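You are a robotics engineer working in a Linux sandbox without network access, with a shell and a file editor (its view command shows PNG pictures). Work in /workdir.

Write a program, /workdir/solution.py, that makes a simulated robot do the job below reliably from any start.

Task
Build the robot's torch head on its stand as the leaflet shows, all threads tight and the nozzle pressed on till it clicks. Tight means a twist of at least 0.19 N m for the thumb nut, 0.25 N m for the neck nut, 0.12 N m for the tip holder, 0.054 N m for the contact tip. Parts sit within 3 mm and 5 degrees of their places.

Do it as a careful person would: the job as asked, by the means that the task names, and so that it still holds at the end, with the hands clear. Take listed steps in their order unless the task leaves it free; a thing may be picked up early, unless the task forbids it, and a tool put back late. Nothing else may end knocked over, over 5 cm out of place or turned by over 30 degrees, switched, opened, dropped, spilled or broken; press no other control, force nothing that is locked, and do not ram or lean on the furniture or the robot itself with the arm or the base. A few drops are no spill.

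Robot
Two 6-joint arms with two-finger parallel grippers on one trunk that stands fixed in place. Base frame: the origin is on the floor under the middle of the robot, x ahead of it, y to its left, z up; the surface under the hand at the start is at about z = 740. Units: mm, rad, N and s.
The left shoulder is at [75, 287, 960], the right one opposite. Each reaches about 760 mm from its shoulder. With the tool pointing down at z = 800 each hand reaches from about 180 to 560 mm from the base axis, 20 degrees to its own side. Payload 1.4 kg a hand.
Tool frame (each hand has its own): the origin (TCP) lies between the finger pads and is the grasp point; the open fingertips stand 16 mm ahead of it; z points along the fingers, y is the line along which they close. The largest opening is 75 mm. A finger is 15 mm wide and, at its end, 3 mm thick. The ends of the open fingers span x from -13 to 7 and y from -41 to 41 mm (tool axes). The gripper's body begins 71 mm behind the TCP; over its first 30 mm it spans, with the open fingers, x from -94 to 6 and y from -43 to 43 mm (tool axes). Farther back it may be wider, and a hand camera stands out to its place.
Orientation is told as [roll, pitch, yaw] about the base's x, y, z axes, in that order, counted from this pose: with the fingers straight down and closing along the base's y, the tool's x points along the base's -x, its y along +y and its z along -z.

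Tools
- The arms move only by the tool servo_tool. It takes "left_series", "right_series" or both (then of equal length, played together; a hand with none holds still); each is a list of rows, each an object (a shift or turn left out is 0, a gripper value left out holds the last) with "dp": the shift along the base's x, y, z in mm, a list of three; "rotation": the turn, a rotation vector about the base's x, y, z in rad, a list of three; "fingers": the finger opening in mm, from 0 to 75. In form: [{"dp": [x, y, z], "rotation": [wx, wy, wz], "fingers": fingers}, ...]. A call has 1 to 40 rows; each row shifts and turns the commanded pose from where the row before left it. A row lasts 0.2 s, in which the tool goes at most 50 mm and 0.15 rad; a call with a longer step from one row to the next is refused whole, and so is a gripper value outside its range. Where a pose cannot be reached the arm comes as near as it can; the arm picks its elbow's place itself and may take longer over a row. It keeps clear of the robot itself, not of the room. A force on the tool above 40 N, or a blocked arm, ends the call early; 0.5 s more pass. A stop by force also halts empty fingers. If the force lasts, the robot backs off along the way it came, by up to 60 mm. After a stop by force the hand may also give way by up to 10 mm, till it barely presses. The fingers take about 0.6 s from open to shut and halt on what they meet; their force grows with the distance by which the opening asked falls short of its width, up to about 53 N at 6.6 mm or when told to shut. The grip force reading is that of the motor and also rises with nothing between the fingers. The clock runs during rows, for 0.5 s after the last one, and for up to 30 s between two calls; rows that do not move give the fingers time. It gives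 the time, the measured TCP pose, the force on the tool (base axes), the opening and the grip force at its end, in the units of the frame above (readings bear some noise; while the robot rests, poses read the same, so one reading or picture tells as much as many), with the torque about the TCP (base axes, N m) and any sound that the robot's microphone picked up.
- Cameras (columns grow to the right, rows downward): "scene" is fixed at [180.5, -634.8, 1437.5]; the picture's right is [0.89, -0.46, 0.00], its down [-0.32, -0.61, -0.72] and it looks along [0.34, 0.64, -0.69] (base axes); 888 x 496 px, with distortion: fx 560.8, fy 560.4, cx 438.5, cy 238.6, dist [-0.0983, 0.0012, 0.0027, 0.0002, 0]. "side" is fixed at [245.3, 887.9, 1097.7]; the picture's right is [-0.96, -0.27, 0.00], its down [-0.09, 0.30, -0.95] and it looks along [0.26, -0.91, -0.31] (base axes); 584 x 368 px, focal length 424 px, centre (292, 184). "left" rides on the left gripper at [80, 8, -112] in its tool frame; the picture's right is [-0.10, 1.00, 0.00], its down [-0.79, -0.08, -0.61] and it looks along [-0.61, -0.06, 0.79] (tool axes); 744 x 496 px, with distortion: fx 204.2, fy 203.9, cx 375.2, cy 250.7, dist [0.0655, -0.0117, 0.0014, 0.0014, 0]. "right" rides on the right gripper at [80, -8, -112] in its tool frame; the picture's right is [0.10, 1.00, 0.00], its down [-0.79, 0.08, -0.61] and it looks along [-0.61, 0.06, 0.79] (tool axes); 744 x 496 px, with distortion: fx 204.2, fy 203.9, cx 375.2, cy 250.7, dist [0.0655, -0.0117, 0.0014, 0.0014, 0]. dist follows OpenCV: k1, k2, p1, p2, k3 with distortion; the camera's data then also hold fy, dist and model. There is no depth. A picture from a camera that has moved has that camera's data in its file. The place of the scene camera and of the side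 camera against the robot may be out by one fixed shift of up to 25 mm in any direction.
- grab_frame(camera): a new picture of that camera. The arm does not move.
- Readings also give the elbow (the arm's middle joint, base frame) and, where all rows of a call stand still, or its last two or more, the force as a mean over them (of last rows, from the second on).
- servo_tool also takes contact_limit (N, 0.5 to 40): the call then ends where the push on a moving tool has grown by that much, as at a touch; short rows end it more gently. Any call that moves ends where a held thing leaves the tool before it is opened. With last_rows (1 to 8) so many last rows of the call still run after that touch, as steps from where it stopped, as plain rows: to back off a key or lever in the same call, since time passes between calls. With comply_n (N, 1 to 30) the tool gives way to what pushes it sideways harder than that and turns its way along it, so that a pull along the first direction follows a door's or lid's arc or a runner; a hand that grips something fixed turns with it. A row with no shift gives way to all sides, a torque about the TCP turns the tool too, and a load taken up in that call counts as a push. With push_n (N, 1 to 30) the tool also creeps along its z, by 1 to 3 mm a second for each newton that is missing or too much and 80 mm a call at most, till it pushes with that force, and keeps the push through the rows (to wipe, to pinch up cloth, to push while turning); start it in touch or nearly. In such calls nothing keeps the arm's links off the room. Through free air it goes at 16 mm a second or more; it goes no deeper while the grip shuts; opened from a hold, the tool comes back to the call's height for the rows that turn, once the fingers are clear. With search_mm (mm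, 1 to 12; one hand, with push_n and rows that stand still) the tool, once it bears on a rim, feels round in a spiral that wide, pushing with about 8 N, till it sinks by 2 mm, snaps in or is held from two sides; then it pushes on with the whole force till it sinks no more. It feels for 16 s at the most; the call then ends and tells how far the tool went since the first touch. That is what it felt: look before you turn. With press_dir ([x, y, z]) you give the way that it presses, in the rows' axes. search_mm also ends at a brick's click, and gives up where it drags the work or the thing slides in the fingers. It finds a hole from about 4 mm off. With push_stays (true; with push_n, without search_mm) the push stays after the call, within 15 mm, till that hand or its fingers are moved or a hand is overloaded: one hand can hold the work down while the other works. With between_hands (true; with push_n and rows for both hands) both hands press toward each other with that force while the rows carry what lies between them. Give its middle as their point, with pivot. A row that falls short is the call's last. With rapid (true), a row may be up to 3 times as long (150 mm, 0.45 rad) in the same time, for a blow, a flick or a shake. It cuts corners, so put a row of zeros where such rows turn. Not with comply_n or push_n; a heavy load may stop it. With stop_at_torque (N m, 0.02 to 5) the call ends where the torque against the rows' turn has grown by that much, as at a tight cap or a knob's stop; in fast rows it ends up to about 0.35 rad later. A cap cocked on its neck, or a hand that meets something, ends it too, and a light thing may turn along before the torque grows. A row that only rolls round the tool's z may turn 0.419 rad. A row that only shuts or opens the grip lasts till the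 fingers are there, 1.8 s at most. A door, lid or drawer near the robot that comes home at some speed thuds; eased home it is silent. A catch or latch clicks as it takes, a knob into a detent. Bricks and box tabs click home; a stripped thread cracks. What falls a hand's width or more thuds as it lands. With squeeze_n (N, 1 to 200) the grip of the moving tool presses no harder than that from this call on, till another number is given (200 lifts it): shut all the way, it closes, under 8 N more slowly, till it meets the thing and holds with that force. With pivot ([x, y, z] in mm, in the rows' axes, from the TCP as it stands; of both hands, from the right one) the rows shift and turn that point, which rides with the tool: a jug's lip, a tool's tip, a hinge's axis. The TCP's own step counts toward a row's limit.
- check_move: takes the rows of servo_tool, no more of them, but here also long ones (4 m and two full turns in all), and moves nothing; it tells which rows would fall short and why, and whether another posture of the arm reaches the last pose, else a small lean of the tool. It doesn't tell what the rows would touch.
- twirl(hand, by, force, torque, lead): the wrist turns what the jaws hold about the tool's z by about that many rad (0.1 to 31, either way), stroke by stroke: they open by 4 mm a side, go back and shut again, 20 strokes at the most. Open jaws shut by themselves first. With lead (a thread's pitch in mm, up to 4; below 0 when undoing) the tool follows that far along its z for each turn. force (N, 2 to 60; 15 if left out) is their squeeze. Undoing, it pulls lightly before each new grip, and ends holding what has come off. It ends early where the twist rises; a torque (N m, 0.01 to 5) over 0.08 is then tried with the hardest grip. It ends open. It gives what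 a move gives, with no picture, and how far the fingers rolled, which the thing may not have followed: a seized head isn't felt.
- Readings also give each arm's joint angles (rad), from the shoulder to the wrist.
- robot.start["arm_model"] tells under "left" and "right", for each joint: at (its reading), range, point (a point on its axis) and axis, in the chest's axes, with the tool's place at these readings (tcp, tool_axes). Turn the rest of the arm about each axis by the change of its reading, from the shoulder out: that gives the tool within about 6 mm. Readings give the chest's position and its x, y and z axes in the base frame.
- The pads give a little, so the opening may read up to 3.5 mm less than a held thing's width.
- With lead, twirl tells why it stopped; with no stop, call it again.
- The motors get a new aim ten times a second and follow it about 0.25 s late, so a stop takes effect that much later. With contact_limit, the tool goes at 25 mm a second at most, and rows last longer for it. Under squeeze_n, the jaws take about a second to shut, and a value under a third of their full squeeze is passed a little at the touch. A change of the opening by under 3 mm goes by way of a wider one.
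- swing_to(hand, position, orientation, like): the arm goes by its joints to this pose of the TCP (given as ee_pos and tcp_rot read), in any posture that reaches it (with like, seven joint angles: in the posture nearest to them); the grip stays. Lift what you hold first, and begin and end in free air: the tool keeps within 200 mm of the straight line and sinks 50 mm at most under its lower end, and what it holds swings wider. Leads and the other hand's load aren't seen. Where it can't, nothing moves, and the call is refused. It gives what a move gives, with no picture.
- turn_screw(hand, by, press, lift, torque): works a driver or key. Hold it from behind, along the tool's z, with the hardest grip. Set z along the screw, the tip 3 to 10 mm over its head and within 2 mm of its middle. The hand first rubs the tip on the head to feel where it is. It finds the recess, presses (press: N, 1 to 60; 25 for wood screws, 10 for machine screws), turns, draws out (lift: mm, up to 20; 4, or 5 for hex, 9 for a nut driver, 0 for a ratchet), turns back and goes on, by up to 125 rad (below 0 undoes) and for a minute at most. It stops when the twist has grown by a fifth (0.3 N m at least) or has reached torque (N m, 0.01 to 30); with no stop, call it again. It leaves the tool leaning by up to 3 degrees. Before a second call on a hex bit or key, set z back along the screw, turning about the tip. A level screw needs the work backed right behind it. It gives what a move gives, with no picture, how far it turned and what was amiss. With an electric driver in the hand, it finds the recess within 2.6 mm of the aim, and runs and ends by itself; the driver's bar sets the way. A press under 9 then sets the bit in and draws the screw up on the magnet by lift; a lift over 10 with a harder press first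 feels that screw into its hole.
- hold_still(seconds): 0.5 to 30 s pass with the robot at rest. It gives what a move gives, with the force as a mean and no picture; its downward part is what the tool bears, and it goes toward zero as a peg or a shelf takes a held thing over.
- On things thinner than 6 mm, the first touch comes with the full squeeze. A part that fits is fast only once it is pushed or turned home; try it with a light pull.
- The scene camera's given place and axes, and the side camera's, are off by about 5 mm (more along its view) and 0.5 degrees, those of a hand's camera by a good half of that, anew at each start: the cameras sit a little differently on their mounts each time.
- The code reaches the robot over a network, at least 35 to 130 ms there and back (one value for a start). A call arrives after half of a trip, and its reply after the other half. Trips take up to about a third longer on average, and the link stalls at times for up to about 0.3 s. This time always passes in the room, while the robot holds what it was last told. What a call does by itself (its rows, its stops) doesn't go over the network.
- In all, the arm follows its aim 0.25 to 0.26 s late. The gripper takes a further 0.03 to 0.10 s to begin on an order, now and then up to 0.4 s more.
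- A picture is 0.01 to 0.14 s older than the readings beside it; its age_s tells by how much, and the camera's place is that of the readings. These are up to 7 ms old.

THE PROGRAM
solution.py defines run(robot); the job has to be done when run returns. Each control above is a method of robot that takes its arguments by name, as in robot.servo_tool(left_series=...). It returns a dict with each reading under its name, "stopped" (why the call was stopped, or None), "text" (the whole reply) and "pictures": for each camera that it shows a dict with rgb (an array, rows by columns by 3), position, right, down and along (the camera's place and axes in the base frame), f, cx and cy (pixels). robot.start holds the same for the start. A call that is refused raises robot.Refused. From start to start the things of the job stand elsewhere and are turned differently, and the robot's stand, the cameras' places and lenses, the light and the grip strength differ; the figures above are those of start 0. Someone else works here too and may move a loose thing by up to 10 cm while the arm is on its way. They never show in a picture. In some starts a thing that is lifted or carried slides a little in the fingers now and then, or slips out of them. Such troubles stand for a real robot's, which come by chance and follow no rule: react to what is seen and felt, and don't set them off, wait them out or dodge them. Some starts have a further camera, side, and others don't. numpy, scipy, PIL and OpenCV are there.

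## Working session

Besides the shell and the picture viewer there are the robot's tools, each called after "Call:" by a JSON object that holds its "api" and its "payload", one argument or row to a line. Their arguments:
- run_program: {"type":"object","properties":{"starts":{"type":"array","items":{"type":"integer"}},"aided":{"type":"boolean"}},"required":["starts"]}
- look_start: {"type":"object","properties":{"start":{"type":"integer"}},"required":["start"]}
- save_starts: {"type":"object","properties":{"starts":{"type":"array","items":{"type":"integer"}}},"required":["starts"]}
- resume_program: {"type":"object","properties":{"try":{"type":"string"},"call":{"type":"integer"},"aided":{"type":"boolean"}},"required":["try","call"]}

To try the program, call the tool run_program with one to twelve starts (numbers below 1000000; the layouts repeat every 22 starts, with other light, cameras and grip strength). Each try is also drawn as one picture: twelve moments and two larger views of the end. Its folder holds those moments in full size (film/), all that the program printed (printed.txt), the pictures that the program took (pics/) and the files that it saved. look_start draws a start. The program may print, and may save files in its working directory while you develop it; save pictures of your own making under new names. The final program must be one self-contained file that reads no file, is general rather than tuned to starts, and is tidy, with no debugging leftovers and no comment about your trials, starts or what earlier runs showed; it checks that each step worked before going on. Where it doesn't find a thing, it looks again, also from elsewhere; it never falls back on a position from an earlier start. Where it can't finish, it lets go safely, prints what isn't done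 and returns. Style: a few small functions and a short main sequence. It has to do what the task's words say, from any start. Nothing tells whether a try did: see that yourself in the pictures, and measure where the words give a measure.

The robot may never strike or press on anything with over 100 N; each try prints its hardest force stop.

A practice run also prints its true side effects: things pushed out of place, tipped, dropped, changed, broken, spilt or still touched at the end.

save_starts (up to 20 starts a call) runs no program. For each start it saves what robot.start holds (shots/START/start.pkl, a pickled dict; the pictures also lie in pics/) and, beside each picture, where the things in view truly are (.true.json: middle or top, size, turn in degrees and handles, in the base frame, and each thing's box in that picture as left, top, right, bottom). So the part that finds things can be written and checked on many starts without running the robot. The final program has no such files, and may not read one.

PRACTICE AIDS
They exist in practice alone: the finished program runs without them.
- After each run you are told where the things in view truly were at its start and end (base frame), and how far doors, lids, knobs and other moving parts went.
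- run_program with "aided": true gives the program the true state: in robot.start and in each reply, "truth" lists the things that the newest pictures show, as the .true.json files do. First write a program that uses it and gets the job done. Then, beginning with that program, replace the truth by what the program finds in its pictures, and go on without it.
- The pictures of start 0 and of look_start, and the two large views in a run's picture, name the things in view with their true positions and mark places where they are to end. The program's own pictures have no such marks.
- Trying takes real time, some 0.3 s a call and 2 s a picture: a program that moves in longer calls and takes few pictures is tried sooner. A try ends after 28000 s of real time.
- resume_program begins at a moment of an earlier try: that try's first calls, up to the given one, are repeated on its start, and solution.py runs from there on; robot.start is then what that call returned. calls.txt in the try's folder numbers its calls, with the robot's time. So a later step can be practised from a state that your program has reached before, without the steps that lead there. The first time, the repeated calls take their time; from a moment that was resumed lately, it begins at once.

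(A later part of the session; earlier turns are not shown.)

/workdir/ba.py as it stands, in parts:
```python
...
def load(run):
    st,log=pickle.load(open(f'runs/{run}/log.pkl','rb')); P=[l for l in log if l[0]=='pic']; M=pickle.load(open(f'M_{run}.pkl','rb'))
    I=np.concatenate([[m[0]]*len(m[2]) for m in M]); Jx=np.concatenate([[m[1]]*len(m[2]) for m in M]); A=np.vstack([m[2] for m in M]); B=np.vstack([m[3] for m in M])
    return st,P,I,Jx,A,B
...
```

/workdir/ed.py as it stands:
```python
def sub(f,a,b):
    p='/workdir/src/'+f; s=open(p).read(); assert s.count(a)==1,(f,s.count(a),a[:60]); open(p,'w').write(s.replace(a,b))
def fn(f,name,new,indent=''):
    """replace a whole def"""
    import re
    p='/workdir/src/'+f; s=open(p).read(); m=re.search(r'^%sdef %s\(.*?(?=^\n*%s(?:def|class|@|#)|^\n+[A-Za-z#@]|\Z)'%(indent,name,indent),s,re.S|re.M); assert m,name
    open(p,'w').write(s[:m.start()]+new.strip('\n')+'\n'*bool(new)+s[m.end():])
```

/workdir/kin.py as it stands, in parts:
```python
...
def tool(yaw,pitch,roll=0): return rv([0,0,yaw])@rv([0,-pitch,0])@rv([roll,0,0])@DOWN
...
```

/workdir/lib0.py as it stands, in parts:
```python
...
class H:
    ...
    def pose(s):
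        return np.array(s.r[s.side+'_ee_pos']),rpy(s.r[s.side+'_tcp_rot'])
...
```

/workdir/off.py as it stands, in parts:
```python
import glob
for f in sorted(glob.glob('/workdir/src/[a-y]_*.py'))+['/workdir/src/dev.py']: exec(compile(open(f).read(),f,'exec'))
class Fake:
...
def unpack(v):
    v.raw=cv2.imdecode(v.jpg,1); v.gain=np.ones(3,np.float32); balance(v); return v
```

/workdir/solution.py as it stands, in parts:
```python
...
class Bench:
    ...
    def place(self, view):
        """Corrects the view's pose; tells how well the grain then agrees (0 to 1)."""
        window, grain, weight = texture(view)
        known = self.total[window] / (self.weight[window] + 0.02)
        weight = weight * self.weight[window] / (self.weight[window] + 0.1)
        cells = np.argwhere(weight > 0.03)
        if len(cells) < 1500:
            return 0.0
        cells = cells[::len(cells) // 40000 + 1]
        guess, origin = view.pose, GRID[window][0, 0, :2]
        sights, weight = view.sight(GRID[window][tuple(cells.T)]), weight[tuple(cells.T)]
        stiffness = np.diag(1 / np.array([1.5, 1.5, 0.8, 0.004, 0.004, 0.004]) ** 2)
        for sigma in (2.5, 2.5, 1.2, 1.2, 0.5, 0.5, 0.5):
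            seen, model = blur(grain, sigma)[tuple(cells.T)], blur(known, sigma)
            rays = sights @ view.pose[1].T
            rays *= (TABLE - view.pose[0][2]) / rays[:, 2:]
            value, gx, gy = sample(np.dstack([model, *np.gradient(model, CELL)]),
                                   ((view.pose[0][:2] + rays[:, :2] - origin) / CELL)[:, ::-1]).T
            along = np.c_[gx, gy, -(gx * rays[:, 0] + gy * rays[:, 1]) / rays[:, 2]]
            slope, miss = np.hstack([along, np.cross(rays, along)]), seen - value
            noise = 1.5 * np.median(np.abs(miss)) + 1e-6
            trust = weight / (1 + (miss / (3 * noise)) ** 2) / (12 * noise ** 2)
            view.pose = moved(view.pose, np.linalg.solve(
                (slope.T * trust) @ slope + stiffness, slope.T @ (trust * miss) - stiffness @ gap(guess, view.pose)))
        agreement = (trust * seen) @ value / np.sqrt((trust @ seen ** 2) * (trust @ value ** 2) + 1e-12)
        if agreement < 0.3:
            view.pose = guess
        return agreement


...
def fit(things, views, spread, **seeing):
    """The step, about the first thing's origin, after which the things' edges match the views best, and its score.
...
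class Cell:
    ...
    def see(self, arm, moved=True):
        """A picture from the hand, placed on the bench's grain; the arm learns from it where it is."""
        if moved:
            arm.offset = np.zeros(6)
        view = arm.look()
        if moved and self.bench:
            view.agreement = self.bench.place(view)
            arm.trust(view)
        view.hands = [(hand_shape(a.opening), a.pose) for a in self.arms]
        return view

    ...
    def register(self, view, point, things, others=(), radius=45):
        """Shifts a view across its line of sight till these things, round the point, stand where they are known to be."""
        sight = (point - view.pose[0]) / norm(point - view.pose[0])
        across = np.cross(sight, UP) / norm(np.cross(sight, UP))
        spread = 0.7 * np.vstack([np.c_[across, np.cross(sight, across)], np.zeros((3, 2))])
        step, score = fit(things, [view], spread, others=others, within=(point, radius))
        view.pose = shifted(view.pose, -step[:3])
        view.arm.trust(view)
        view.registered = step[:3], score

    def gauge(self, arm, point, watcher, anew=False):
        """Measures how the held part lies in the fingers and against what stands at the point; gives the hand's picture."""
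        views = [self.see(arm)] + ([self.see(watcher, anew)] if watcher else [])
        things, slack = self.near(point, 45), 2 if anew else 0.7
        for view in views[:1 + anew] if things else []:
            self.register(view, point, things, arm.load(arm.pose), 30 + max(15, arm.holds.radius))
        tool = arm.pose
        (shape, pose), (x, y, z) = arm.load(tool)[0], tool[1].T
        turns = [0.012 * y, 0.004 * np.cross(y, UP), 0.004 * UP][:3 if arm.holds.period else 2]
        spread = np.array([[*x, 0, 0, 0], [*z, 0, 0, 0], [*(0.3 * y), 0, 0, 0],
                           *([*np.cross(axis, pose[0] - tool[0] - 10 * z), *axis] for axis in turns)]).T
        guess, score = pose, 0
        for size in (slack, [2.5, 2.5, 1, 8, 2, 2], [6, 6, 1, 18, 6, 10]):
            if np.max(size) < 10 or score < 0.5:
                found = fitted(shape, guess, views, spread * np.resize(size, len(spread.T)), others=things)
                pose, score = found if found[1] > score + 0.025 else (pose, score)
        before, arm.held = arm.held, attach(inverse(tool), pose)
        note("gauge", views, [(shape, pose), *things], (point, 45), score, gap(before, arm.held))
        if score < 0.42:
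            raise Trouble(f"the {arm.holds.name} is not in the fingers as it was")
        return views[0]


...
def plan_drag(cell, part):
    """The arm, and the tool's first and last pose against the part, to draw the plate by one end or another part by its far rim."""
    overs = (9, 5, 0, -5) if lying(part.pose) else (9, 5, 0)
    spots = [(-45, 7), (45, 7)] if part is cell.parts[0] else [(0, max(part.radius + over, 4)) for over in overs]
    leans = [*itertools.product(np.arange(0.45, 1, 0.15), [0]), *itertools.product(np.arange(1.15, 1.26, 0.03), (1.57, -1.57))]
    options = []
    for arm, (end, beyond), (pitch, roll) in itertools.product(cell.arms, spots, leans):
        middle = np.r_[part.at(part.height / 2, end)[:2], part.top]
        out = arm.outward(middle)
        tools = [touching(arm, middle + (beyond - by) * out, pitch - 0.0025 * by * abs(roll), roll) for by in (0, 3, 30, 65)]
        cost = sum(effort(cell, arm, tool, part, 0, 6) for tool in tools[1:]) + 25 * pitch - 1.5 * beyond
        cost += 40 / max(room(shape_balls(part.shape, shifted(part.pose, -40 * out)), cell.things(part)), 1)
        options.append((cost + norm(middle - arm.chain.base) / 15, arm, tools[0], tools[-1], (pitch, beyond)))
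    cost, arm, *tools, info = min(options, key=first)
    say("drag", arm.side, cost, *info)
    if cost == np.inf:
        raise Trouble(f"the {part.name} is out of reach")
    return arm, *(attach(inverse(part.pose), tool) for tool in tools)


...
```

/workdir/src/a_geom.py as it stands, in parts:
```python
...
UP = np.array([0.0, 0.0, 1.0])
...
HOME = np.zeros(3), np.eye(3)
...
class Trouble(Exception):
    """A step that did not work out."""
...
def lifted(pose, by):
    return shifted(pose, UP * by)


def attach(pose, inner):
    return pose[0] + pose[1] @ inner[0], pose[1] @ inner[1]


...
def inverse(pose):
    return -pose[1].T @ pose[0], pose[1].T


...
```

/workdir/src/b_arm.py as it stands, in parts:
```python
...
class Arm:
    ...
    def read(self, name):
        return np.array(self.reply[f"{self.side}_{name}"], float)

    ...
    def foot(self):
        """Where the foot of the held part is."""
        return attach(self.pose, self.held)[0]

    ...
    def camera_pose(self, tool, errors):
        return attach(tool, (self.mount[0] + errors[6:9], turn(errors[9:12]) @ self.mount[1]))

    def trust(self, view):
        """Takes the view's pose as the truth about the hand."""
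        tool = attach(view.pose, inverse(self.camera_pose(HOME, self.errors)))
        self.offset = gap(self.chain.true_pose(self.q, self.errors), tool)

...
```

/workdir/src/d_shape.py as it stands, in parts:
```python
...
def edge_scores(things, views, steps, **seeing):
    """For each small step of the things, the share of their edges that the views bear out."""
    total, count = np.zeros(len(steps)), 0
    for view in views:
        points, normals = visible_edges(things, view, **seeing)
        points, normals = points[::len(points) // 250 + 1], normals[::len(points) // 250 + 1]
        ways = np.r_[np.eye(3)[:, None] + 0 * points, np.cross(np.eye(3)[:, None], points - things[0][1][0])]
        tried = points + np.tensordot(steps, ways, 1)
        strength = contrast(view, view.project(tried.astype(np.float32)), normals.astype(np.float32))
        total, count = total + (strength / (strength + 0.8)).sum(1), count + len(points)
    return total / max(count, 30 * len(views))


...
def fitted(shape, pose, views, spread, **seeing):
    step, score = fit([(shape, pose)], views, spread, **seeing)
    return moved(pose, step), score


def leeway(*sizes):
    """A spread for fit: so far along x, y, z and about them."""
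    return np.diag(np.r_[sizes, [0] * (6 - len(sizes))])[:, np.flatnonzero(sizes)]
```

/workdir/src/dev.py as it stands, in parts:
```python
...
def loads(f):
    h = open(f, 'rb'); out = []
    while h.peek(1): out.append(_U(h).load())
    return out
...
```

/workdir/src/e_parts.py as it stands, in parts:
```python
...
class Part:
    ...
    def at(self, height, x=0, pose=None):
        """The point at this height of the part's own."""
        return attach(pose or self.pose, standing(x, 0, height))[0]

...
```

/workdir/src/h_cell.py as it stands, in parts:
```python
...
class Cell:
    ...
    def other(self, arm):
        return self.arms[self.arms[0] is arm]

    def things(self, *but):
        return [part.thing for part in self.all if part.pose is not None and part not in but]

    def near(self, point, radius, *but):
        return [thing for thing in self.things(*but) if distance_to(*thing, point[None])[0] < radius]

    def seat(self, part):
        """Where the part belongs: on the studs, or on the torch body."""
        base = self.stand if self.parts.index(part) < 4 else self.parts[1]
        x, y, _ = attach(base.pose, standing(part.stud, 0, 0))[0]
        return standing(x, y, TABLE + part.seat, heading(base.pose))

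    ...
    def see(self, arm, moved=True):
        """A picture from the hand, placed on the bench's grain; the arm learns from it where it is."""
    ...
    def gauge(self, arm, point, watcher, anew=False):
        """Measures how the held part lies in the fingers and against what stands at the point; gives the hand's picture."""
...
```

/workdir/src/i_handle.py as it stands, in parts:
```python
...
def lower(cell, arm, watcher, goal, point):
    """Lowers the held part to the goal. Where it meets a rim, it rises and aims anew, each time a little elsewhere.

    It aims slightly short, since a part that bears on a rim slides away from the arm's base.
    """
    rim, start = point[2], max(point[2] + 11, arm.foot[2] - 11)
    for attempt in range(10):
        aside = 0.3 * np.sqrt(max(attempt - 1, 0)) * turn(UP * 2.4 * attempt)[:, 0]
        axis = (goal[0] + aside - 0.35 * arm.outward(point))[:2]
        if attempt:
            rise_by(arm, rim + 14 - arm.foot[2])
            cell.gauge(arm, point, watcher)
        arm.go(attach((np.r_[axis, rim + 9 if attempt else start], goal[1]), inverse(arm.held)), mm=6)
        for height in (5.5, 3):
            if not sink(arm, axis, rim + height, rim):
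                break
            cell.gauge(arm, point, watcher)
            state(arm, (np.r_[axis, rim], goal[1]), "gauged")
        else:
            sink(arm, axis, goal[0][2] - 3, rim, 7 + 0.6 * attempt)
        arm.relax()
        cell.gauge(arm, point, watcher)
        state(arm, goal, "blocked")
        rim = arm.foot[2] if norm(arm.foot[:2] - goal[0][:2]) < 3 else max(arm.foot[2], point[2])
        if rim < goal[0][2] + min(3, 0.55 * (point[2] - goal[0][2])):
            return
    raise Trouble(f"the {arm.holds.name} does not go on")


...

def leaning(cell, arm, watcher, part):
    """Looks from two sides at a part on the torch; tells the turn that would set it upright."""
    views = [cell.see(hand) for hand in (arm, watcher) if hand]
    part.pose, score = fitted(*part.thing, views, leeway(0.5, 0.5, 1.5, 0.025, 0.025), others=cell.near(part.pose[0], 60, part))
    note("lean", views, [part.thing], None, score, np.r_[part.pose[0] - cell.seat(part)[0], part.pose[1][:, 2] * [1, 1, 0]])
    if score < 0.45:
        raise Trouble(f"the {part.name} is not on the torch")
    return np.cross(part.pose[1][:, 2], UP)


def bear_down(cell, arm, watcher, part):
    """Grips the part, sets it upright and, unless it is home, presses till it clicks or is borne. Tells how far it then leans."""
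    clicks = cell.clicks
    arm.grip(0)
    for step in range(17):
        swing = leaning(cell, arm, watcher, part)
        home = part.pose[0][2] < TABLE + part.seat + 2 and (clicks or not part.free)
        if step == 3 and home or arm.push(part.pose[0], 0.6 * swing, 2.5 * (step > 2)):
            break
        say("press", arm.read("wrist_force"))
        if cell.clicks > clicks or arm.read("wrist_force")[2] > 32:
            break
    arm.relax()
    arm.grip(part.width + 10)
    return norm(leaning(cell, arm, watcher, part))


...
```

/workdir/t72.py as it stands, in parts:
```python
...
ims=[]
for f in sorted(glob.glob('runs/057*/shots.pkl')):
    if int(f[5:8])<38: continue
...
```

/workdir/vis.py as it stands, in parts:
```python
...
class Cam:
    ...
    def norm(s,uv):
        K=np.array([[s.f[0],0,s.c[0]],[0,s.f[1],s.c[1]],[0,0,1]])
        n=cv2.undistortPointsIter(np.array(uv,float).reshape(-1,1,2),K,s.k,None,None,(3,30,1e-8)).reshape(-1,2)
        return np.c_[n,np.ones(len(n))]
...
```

View /workdir/v/a.png

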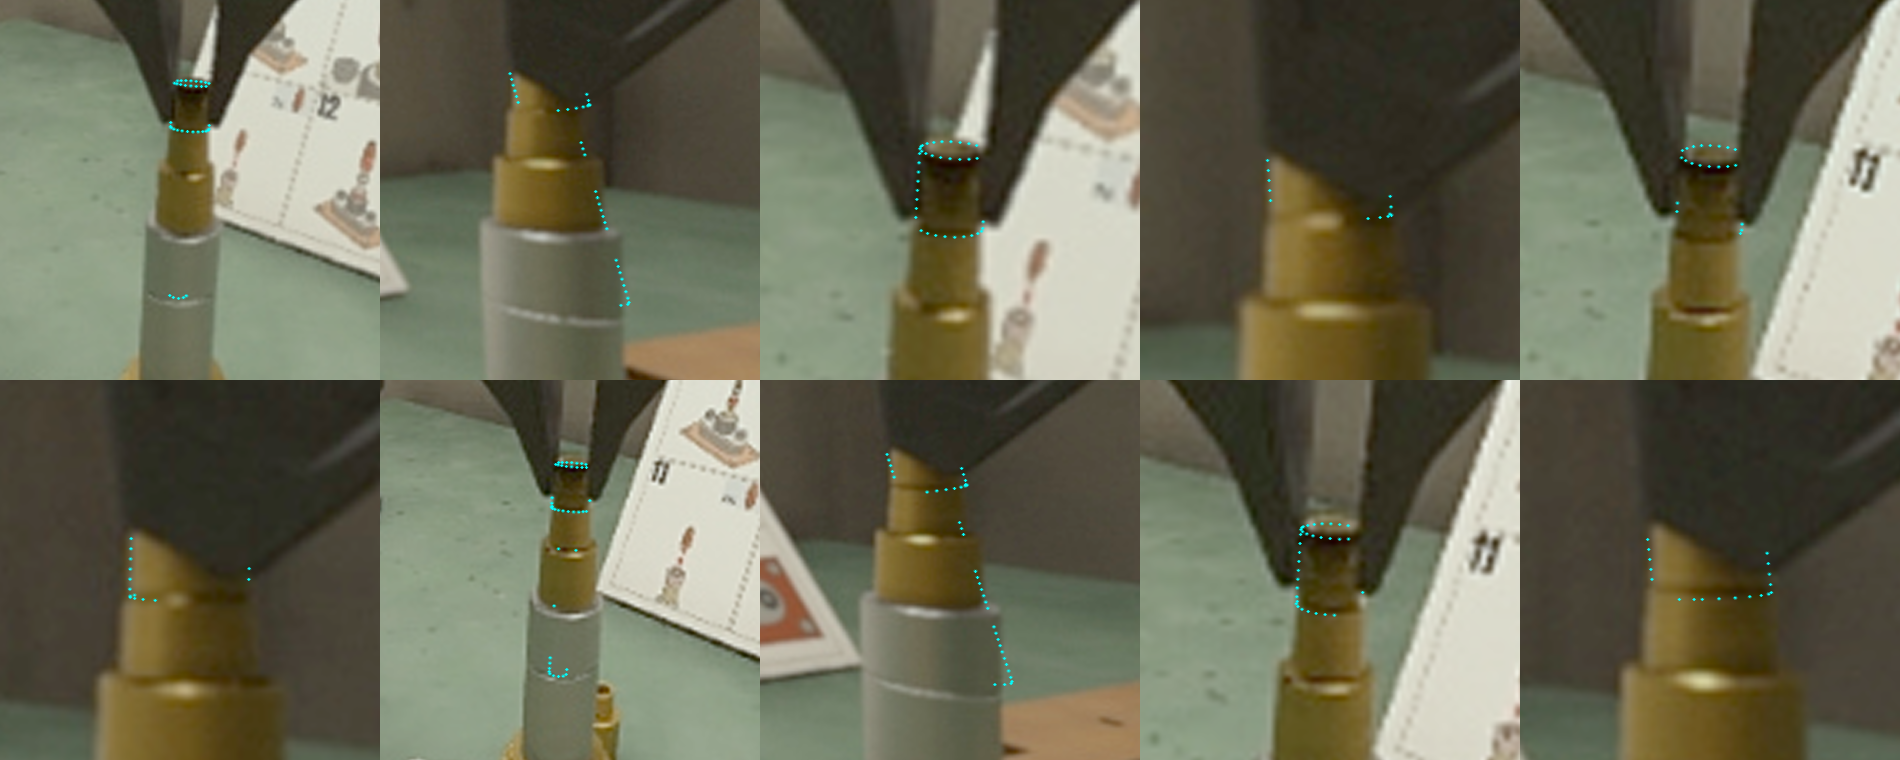

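```bash
cd /workdir && cat > t73.py <<'E'
exec(open('off.py').read())
np.set_printoptions(precision=1)
for s in (112,116,150,136):
    d=f'runs/057_start{s}'; C=load(d+'/st_e.pkl')['cell']; noz=C.parts[-1]; seat=C.seat(noz); S=loads(d+'/shots.pkl')
    idx=[i for i,x in enumerate(S) if x[0]=='lean'][::2]
    if s==116: idx=[i for i in idx if i in(186,206,208,210,212,214,216,218,242,244,246,248,250,252,254,274)]
    else: idx=idx[:3]+idx[-2:]
    for i in idx:
        V=[unpack(S[i][1]),unpack(S[i+1][1])]; others=C.near(seat[0],60,noz); out=[]
        prev=S[i-1][2][0][1]
        for g,sp in((S[i][2][0][1],None),(prev,leeway(.5,.5,3.5,.025,.025)),(lifted(seat,3),leeway(.7,.7,3.5,.03,.03))):
            p,sc=fitted(noz.shape,g,V,sp,others=others) if sp is not None else (g,edge_scores([(noz.shape,g)],V,np.zeros((1,6)),others=others)[0])
            out.append(f'{sc:.2f} {p[0]-seat[0]} {np.degrees(p[1][:2,2])}')
        print(s,i,*out,sep=' | ')
E
python3 t73.py
```

```text
112 | 104 | 0.49 [-0.5  0.7  0.6] [-2.1  0.9] | 0.52 [ 0.7 -0.2  5.5] [-3.1  1.6] | 0.65 [-1.2  1.2  6.2] [-4.1  2. ]
112 | 106 | 0.55 [0.2 0.9 1.4] [-3.6  1.6] | 0.64 [-0.1  0.8  7.2] [-3.8  1.7] | 0.65 [-0.1  0.8  7.2] [-3.7  1.7]
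112 | 108 | 0.55 [ 1.7 -0.1  2.3] [-1.6  0.4] | 0.56 [ 1.8 -0.   2.4] [-1.9  0.1] | 0.65 [ 1.6 -0.7  8.1] [-1.9  0.6]
112 | 120 | 0.65 [ 2.7 -0.8  4.9] [0.4 0. ] | 0.65 [ 2.7 -0.8  4.9] [ 0.4 -0. ] | 0.65 [ 2.4 -0.7  4.9] [ 1.  -0.3]
112 | 122 | 0.61 [ 1.5 -0.5 -1.2] [ 0.  -0.2] | 0.68 [ 0.5  0.  -0.8] [ 0.1 -0.2] | 0.70 [-0.2  0.3 -0.6] [-0.  0.]
116 | 186 | 0.68 [0.6 0.1 7.9] [-0.5 -0.2] | 0.68 [0.6 0.1 7.9] [-0.5 -0.3] | 0.68 [0.5 0.5 7.9] [-0.4 -0.7]
116 | 206 | 0.68 [ 2.6 -0.4  1.9] [-0.5  0.4] | 0.68 [ 2.6 -0.4  1.9] [-0.5  0.3] | 0.68 [ 2.3 -0.3  1.9] [-0.2  0.2]
116 | 208 | 0.71 [ 0.5 -0.2 -0.6] [-1.6  1.4] | 0.71 [ 0.5 -0.1 -0.6] [-1.6  1.4] | 0.71 [ 0.3  0.  -0.6] [-1.4  1.2]
116 | 210 | 0.69 [0.7 0.4 1.3] [-1.5  1.9] | 0.68 [0.8 0.5 1.3] [-1.5  1.8] | 0.69 [0.7 0.7 1.4] [-1.5  1.5]
116 | 212 | 0.68 [1.2 0.4 2.6] [-0.9  1. ] | 0.68 [1.2 0.4 2.7] [-0.9  1. ] | 0.68 [1.2 0.4 2.7] [-0.8  0.9]
116 | 214 | 0.68 [ 1.6 -0.   2.9] [-0.4  0.2] | 0.68 [ 1.6 -0.   3. ] [-0.4  0.2] | 0.68 [ 1.5 -0.1  2.9] [-0.3  0.3]
116 | 216 | 0.68 [ 1.5 -0.2  2.9] [-0.4  0.2] | 0.68 [ 1.5 -0.1  2.9] [-0.4  0.2] | 0.68 [ 1.4 -0.1  2.9] [-0.3  0.2]
116 | 218 | 0.68 [ 1.7 -0.3  0.3] [ 0. -0.] | 0.68 [ 1.7 -0.3  0.2] [0.1 0.1] | 0.68 [ 1.6 -0.3  0.2] [0.2 0. ]
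116 | 242 | 0.60 [ 7.6 -2.2  0.3] [ 7.  -3.8] | 0.58 [ 6.4 -1.9 -5.8] [ 8.3 -3.5] | 0.50 [ 1.3  1.5 -0.3] [ 1.1 -0.6]
116 | 244 | 0.48 [ 5.7 -3.9 -1. ] [ 3.3 -2.5] | 0.47 [ 5.5 -3.9 -1.1] [ 4.6 -2.9] | 0.69 [-0.9 -0.1 -0.9] [ 0.  -0.2]
116 | 246 | 0.53 [ 5.4 -4.5 -4.8] [ 3.3 -1.4] | 0.53 [ 5.4 -4.5 -4.8] [ 3.4 -1.3] | 0.70 [-0.9 -0.3 -0.9] [ 0.4 -0.3]
116 | 248 | 0.53 [ 5.5 -5.1 -5. ] [ 3.2 -1. ] | 0.53 [ 5.5 -5.1 -5. ] [ 3.3 -1. ] | 0.70 [-2.   0.1 -0.8] [-1.3  0.6]
116 | 250 | 0.53 [ 5.6 -5.5 -4.8] [ 3.1 -1.2] | 0.53 [ 5.6 -5.5 -4.8] [ 3.1 -1.2] | 0.69 [-3.1  0.5 -0.5] [-2.4  0.9]
116 | 252 | 0.52 [ 5.4 -6.2 -4.1] [ 3.3 -1.8] | 0.53 [ 5.4 -6.2 -4.2] [ 3.3 -1.8] | 0.63 [-3.  -0.  -0.4] [-2.2 -0.2]
116 | 254 | 0.51 [ 5.8 -5.  -3.4] [ 3.3 -0.5] | 0.51 [ 5.7 -5.  -3.8] [ 3.6 -0.6] | 0.71 [-0.3 -0.1 -0.8] [-0.4 -0.3]
116 | 274 | 0.67 [-0.3  0.6 -0.7] [-0.2  1.3] | 0.67 [-0.3  0.6 -0.7] [-0.2  1.3] | 0.67 [-0.3  0.8 -0.7] [-0.1  1.1]
150 | 90 | 0.62 [-1.  -0.   6.4] [-2.9  1. ] | 0.63 [-1.1  0.   6.6] [-3.1  1.1] | 0.66 [-1.2  0.3  7.1] [-4.6  1.7]
150 | 92 | 0.67 [-0.8  0.1  7.5] [-4.   1.5] | 0.67 [-0.8  0.1  7.5] [-4.   1.5] | 0.67 [-0.8  0.2  7.5] [-4.   1.5]
150 | 94 | 0.67 [-0.5 -0.1  8. ] [-2.1  0.5] | 0.67 [-0.4 -0.1  8. ] [-2.1  0.6] | 0.68 [-0.4 -0.   8. ] [-2.   0.5]
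150 | 106 | 0.69 [-0.5 -0.2  1.3] [ 0.1 -0. ] | 0.69 [-0.5 -0.2  1.3] [ 0.1 -0. ] | 0.68 [-0.4 -0.2  1.3] [ 0.1 -0. ]
150 | 108 | 0.71 [-0.3 -0.1 -0.5] [0.1 0.1] | 0.71 [-0.3 -0.1 -0.5] [0.1 0.1] | 0.71 [-0.3 -0.1 -0.5] [-0.   0.1]
136 | 138 | 0.68 [-1.1  0.7  4.8] [-1.8 -0.9] | 0.68 [-1.   0.7  4.9] [-1.8 -0.9] | 0.68 [-1.1  0.6  4.8] [-1.8 -0.9]
136 | 140 | 0.68 [-0.8  0.9  5. ] [-1.  -0.5] | 0.68 [-0.8  0.9  5. ] [-1.  -0.5] | 0.68 [-0.7  0.8  5. ] [-1.  -0.4]
136 | 142 | 0.68 [-1.4  0.5  5.2] [-0.5 -0.3] | 0.68 [-1.4  0.5  5.2] [-0.6 -0.3] | 0.68 [-1.4  0.4  5.1] [-0.5 -0.1]
136 | 154 | 0.68 [-1.3  0.6  0.9] [-0.1  0.1] | 0.68 [-1.4  0.6  0.9] [-0.1  0.1] | 0.68 [-1.3  0.5  0.9] [-0.2  0.2]
136 | 156 | 0.72 [-1.4  0.3 -1. ] [-0.3 -0.1] | 0.72 [-1.4  0.4 -1.1] [-0.3 -0.1] | 0.72 [-1.2  0.3 -1. ] [-0.5 -0. ]
```

```bash
cd /workdir && python3 - <<'E'
exec(open('ed.py').read())
fn('i_handle.py','leaning','''def leaning(cell, arm, watcher, part):
    """Looks from two sides at a part on the torch; tells the turn that would set it upright."""
    views, seat = [cell.see(hand) for hand in (arm, watcher) if hand], cell.seat(part)
    spread = leeway(0.7, 0.7, 3.5, 0.03, 0.03)
    part.pose, score = fitted(part.shape, lifted(seat, part.free / 2), views, spread, others=cell.near(seat[0], 60, part))
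    note("lean", views, [part.thing], None, score, np.r_[part.pose[0] - cell.seat(part)[0], part.pose[1][:, 2] * [1, 1, 0]])
    if score < 0.5:
        raise Trouble(f"the {part.name} is not on the torch")
    return np.cross(part.pose[1][:, 2], UP)
''')
sub('i_handle.py','if step == 3 and home or','if step > 2 and home or')
sub('d_shape.py','max(count, 30 * len(views))','max(count, 30 * len(views) if len(views) > 2 else 30)')
E
cat > t74.py <<'E'
exec(open('off.py').read())
for d in sorted(glob.glob('runs/057*')):
    S=loads(d+'/shots.pkl'); C=load(d+'/st_e.pkl')['cell']; part=C.parts[7]; seat=C.seat(part)
    for p in C.parts[7:]: p.pose=None
    G=[i for i,(tag,v,things,w) in enumerate(S) if tag=='gauge' and abs(things[0][0][-1].heights[-1]-48)<.01][::2]
    for j,i in zip(G,G[1:]):
        if S[i][2][0][1][0][2]>868: continue
        arm=C.arms[S[i][1].side=='right']; tool=lambda v: attach(v.pose,inverse(arm.camera_pose(HOME,arm.errors)))
        arm.holds,arm.held=part,attach(inverse(tool(S[j][1])),S[j][2][0][1])
        V=[unpack(S[i][1]),unpack(S[i+1][1])]; arm.trust(V[0]); it=iter(V); C.see=lambda *a: next(it); C.register=lambda *a: None
        def note(t,v,th,w,sc,g): print(d[5:],i,round(sc,2),g[:3],np.degrees(g[3:]),'foot',th[0][1][0]-seat[0])
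        C.gauge(arm,seat[0]+UP*38,C.other(arm))
E
python3 t74.py
```

```text
057_start112 69 0.6 [ 2.05 -0.03 -2.15] [ 0.    3.31 -0.  ] foot [-1.5  -0.69 -1.01]
057_start112 77 0.63 [ 0.2  -0.03 -0.44] [-0.    0.06  0.  ] foot [ 0.71  0.43 -0.95]
057_start116 63 0.61 [-0.32  0.01  0.03] [-0.    0.03  0.  ] foot [ 1.23  0.12 -1.36]
057_start116 71 0.6 [-0.03 -0.01 -0.49] [ 0.    0.03 -0.  ] foot [ 0.41  0.16 -0.9 ]
057_start116 79 0.58 [ 0.07 -0.06  0.01] [ 0.    0.03 -0.  ] foot [ 0.53  0.32 -1.13]
057_start116 87 0.63 [-0.08 -0.02 -0.2 ] [-0.    0.02  0.  ] foot [ 0.88 -0.07 -0.98]
057_start116 95 0.58 [ 3.81 -0.16 -2.68] [ 0.02  5.78 -0.02] foot [-2.57 -1.89 -1.52]
057_start116 103 0.6 [ 3.06 -0.11 -2.46] [ 0.01  5.38 -0.01] foot [-2.48 -1.7  -1.46]
057_start116 111 0.6 [ 3.35 -0.06 -2.73] [-0.    5.61  0.  ] foot [-1.37 -1.35 -1.48]
057_start136 79 0.69 [-0.35  0.02 -0.08] [-0.    0.03  0.  ] foot [ 1.55  2.31 -1.04]
057_start150 63 0.63 [-0.17  0.    0.36] [-0.    0.04  0.  ] foot [1.53 0.46 0.7 ]
```

```bash
cd /workdir && python3 - <<'E'
exec(open('ed.py').read())
sub('i_handle.py','''        rim = arm.foot[2] if norm(arm.foot[:2] - goal[0][:2]) < 3 else max(arm.foot[2], point[2])
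''','''        entering = part.at(np.clip(point[2] - arm.foot[2], 0, part.height), pose=attach(arm.pose, arm.held))
        rim = arm.foot[2] if norm((entering - point)[:2]) < 3 else max(arm.foot[2], point[2])
''')
sub('i_handle.py','''    rim, start = point[2], max(point[2] + 11, arm.foot[2] - 11)
''','''    part, rim, start = arm.holds, point[2], max(point[2] + 11, arm.foot[2] - 11)
''')
sub('i_handle.py','raise Trouble(f"the {arm.holds.name} does not go on")','raise Trouble(f"the {part.name} does not go on")')
import glob,collections
R=collections.defaultdict(list)
for f in sorted(glob.glob('runs/05[56]_*/log.txt')):
    seq=None
    for l in open(f):
        w=l.split()
        if len(w)<4: continue
        if w[2]=='PART': part=' '.join(w[3:])
        if w[2]=='screw': seq=''; t=False; H=[]
        if seq is None: continue
        if w[2]=='!!' and 'torque' in l: t=True
        if w[2]=='stroke': seq+='T' if t else '.'; t=False
        if w[3]=='measure': H.append(float(l.split('[')[1].split(']')[0].split()[2]))
        if w[2]=='rests': R[part].append((seq,H[-1],round(H[-3]-H[-1],2))); seq=None
for p,r in R.items():
    print(p,len(r),collections.Counter(s.lstrip('.') for s,_,_ in r).most_common(),'h',min(h for _,h,_ in r),max(h for _,h,_ in r),'last2',max(d for *_,d in r))
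E
grep -h "torque" runs/056_start136/log.txt | head -2 | cut -c1-200
```

```text
thumb nut 40 [('TTT', 40)] h -1.0 0.74 last2 0.59
neck nut 20 [('TTT', 20)] h -0.91 0.04 last2 0.6
tip holder 20 [('TTT', 17), ('T.TTT', 1), ('T.TT.TTT', 1), ('TT.TTT', 1)] h -0.92 0.18 last2 0.55
contact tip 20 [('TTT', 7), ('TT.TTT', 3), ('T.........TTT', 2), ('T...T......TTT', 1), ('T....TTT', 1), ('T.T....T..T.TT.T..', 1), ('T.TT.TTT', 1), ('T...TTT', 1), ('T..........TTT', 1), ('TT.TT.TT.', 1), ('T.TTT', 1)] h -1.16 0.18 last2 0.48
  302   594 !! stopped in row 5 (left hand): the torque grew by the amount asked; the commanded pose is n 
  309   601 !! stopped in row 3 (left hand): the torque grew by the amount asked; the commanded pose is n 
```

```bash
cd /workdir && grep -h "heard" runs/05[156]_*/log.txt | sed 's/.*heard/heard/' | sort | uniq -c; cat > clean.py <<'E'
import glob,re
s=''.join(open(f).read() for f in sorted(glob.glob('/workdir/src/[a-y]_*.py')))
s=re.sub(r'^ +(say|note|state)\(.*\n','',s,flags=re.M)
def sub(a,b):
    global s; assert s.count(a)==1,a; s=s.replace(a,b)
sub('view.agreement = self.bench.place(view)','self.bench.place(view)')
sub('        view.registered = step[:3], score\n','')
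sub('step, score = fit(things, [view], spread, others=others, within=(point, radius))','step, _ = fit(things, [view], spread, others=others, within=(point, radius))')
sub('before, arm.held = arm.held, attach(inverse(tool), pose)','arm.held = attach(inverse(tool), pose)')
sub(', tools[-1], (pitch, beyond)))',', tools[-1]))')
sub('cost, arm, *tools, info = min','cost, arm, *tools = min')
sub('''"""Corrects the view's pose; tells how well the grain then agrees (0 to 1)."""''','''"""Corrects the view's pose, if it shows enough of the grain and the grain then agrees."""''')
sub('''        if len(cells) < 1500:
            return 0.0''','''        if len(cells) < 1500:
            return''')
sub('        return agreement\n','')
open('/workdir/solution.py','w').write(s)
E
python3 clean.py; python3 -m py_compile solution.py; python3 -m pyflakes solution.py 2>&1 | head; wc solution.py; awk 'length>120' solution.py | wc -l; awk 'length>125{print FNR": "$0}' solution.py; grep -n -i "start\b\|debug\|trial\|open(" solution.py | cut -c1-120
```

```text
     30 heard: snap']
      2 heard: thud']
python3.13: No module named pyflakes
 1856 11394 88561 solution.py
40
840:     likely = [(1 + sum(((hue - m) / s) ** 2 for hue, m, s in zip(hues, means, spreads)) / 6) ** -4.5 / float(np.prod(spreads))
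865:             layer[seen] += sample(shares, pixels[seen]) * (200 / norm(SITES[seen] - view.pose[0], axis=1, keepdims=True)) ** 2
875:     """Poses for the part at this rest, best first: at the free sites where its colours fill its shape and the bench lies round it."""
1186:         for bearing, distance, height in itertools.product(np.arange(-2.2, 2.3, 0.15), (130, 160, 190, 230, 280), (20, 50, 90)):
1288:     return np.mean(np.any([np.zeros(8), *(distance_to(*thing, rays).min(1) < 0 for thing in cell.near(eye, 150, part))], axis=0))
1296:                 if abs(wrapped(tool_yaw(tool) - arm.bearing(goal[0]))) < (1.9 if period else 1.1) and abs(tool[1][2, 1]) < 0.16),
1489:     """The arm, and the tool's first and last pose against the part, to draw the plate by one end or another part by its far rim."""
1492:     leans = [*itertools.product(np.arange(0.45, 1, 0.15), [0]), *itertools.product(np.arange(1.15, 1.26, 0.03), (1.57, -1.57))]
1517:     start, end = shifted(attach(part.pose, start), -depth * (UP + 0.45 * out)), lifted(attach(part.pose, end), -min(depth, 10))
1549:     scores = [fitted(shape[:1], attach(pose, roll), [view], leeway(0.5, 0.5, 0.5), others=[(shape[1:], pose)])[1] for roll in rolls]
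1639:             options.append((np.ptp(yaws) - 0.5 * abs(pitch - 0.55) - 0.2 * cell.whim(), arm, pitch, yaws.mean(), np.ptp(yaws)))
1669:     """Grips the part, sets it upright and, unless it is home, presses till it clicks or is borne. Tells how far it then leans."""
1720:             for x, y, z, yaw, pitch in cell.dice.normal(outlook, [50, 50, 15, 0.5, 0.15], (12, 5)) if elsewhere else [outlook]:
1731:     """Where the part may be: in its slot in the rack, on the bench or on the rack in any way that it rests, or on the torch."""
1737:         spare = np.min([distance_to(*thing, SITES + (floor + 4) * UP) for thing in cell.things(support) + [PLATFORM]], axis=0)
1738:         free = (spare > max(part.width / 2 - 2, 5)) & (distance_to(*support.thing, SITES + 9 * UP) < 0 if support else bench_top(volume))
228:        self.chain = Chain(robot.start["arm_model"][side], np.array(robot.start["chest position"]))
231:        self.note(robot.start)
1404:    part, rim, start = arm.holds, point[2], max(point[2] + 11, arm.foot[2] - 11)
1411:        arm.go(attach((np.r_[axis, rim + 9 if attempt else start], goal[1]), inverse(arm.held)), mm=6)
1509:    arm, start, end = plan_drag(cell, part)
1512:    cell.travel(arm, shifted(attach(part.pose, start), 45 * UP - 30 * out), fingers=0)
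1515:        above = line(lifted(attach(part.pose, start), height), arm.pose, 1, 1)
1517:    start, end = shifted(attach(part.pose, start), -depth * (UP + 0.45 * out)), lifted(attach(part.pose, end), -min
1518:    arm.go(start, mm=3)
1519:    arm.follow(line(start, end, 2.5, 1))
```

```bash
cd /workdir && cp -r src src_old7 && awk 'length>120 && length<=125{print FNR": "$0}' solution.py
```

```text
184:         places = self.base + np.cumsum([SHOULDER, *(LINKS * [np.sin(slopes), 0 * slopes, np.cos(slopes)]).T], 0) @ swung.T
302:             stopped = self.reply["stopped"] or next((sign for sign in ("out of reach", "leant on") if sign in text), None)
303:             self.clicks += any(row.startswith("heard") and ("snap" in row or "click" in row) for row in text.split("\n"))
619:     seen = np.all((pixels > 4) & (pixels < np.subtract(view.raw.shape[1::-1], 5)), axis=1) & (norm(along, axis=1) > 1e-3)
769:         """The poses, with its middle over the origin, in which a round part can lie on its side or stand on its head."""
888:     peaks = sorted(np.argwhere((best == ndimage.maximum_filter(best, 13)) & (best > 0.12)), key=lambda at: -best[tuple(at)])
1015:     """The tool's pose with the fingertips on both sides of an upright line, and their lowest corner level with point."""
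1124:         """Poses along a clear way to the goal, or None. It grows from both ends, first upward, then toward random poses."""
1179:         """Sets the free hand's camera where it sees the point from the side of the worker's, clear of these tool poses."""
1196:                 if free and abs(x) < 1.2 * depth and -0.85 * depth < y < (-0.25 if abs(x) < 0.75 * depth else 0.2) * depth:
1208:         """Shifts a view across its line of sight till these things, round the point, stand where they are known to be."""
1217:         """Measures how the held part lies in the fingers and against what stands at the point; gives the hand's picture."""
1294:     tools = [attach(attach(goal, standing(0, 0, 0, angle)), inverse(held)) for angle in np.arange(0, 6.2, period or 0.3)]
1303:     tops = [other.pose[0][2] + other.height for other in cell.parts if other.done and norm((other.pose[0] - seat)[:2]) < 5]
1452:     """Poses on the bench where the part would have room, upright or on its side. A fallen part is turned close to an arm."""
1497:         tools = [touching(arm, middle + (beyond - by) * out, pitch - 0.0025 * by * abs(roll), roll) for by in (0, 3, 30, 65)]
1524:     """Moves a part that no grasp brings to the torch to a place from which one does; one on its head is laid on its side."""
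1577:                     and room(np.vstack([hand_balls(lifted(pose, 2), part.width + 11), link_balls(arm, q)]), things, 3) > 2)
1662:     part.pose, score = fitted(part.shape, lifted(seat, part.free / 2), views, spread, others=cell.near(seat[0], 60, part))
1709: OUTLOOKS = [(300, 480, 990, 0.5, -0.1), (470, 540, 950, 1.0, 0.25), (600, 480, 930, -0.2, 0.7), (510, 330, 930, 0.7, 0.1),
1710:             (430, 380, 920, -0.8, 0.7), (340, 250, 990, -0.2, -0.05), (330, 90, 930, -1.3, 0.15), (470, 110, 940, 0.3, 0.15),
1723:                 if q is not None and cell.gaps(arm, FULL_OPEN)(q)[1] > 20 and (path := cell.route(arm, pose, FULL_OPEN, 20)):
1735:         yield from (attach(cell.rack.pose, standing(way * part.slot[0], 0, part.slot[1])) for way in (1, -1) if part.slot)
1764:     """Looks over the bench, and again from elsewhere if a thing is missing; the first time, the arms are measured too."""
```

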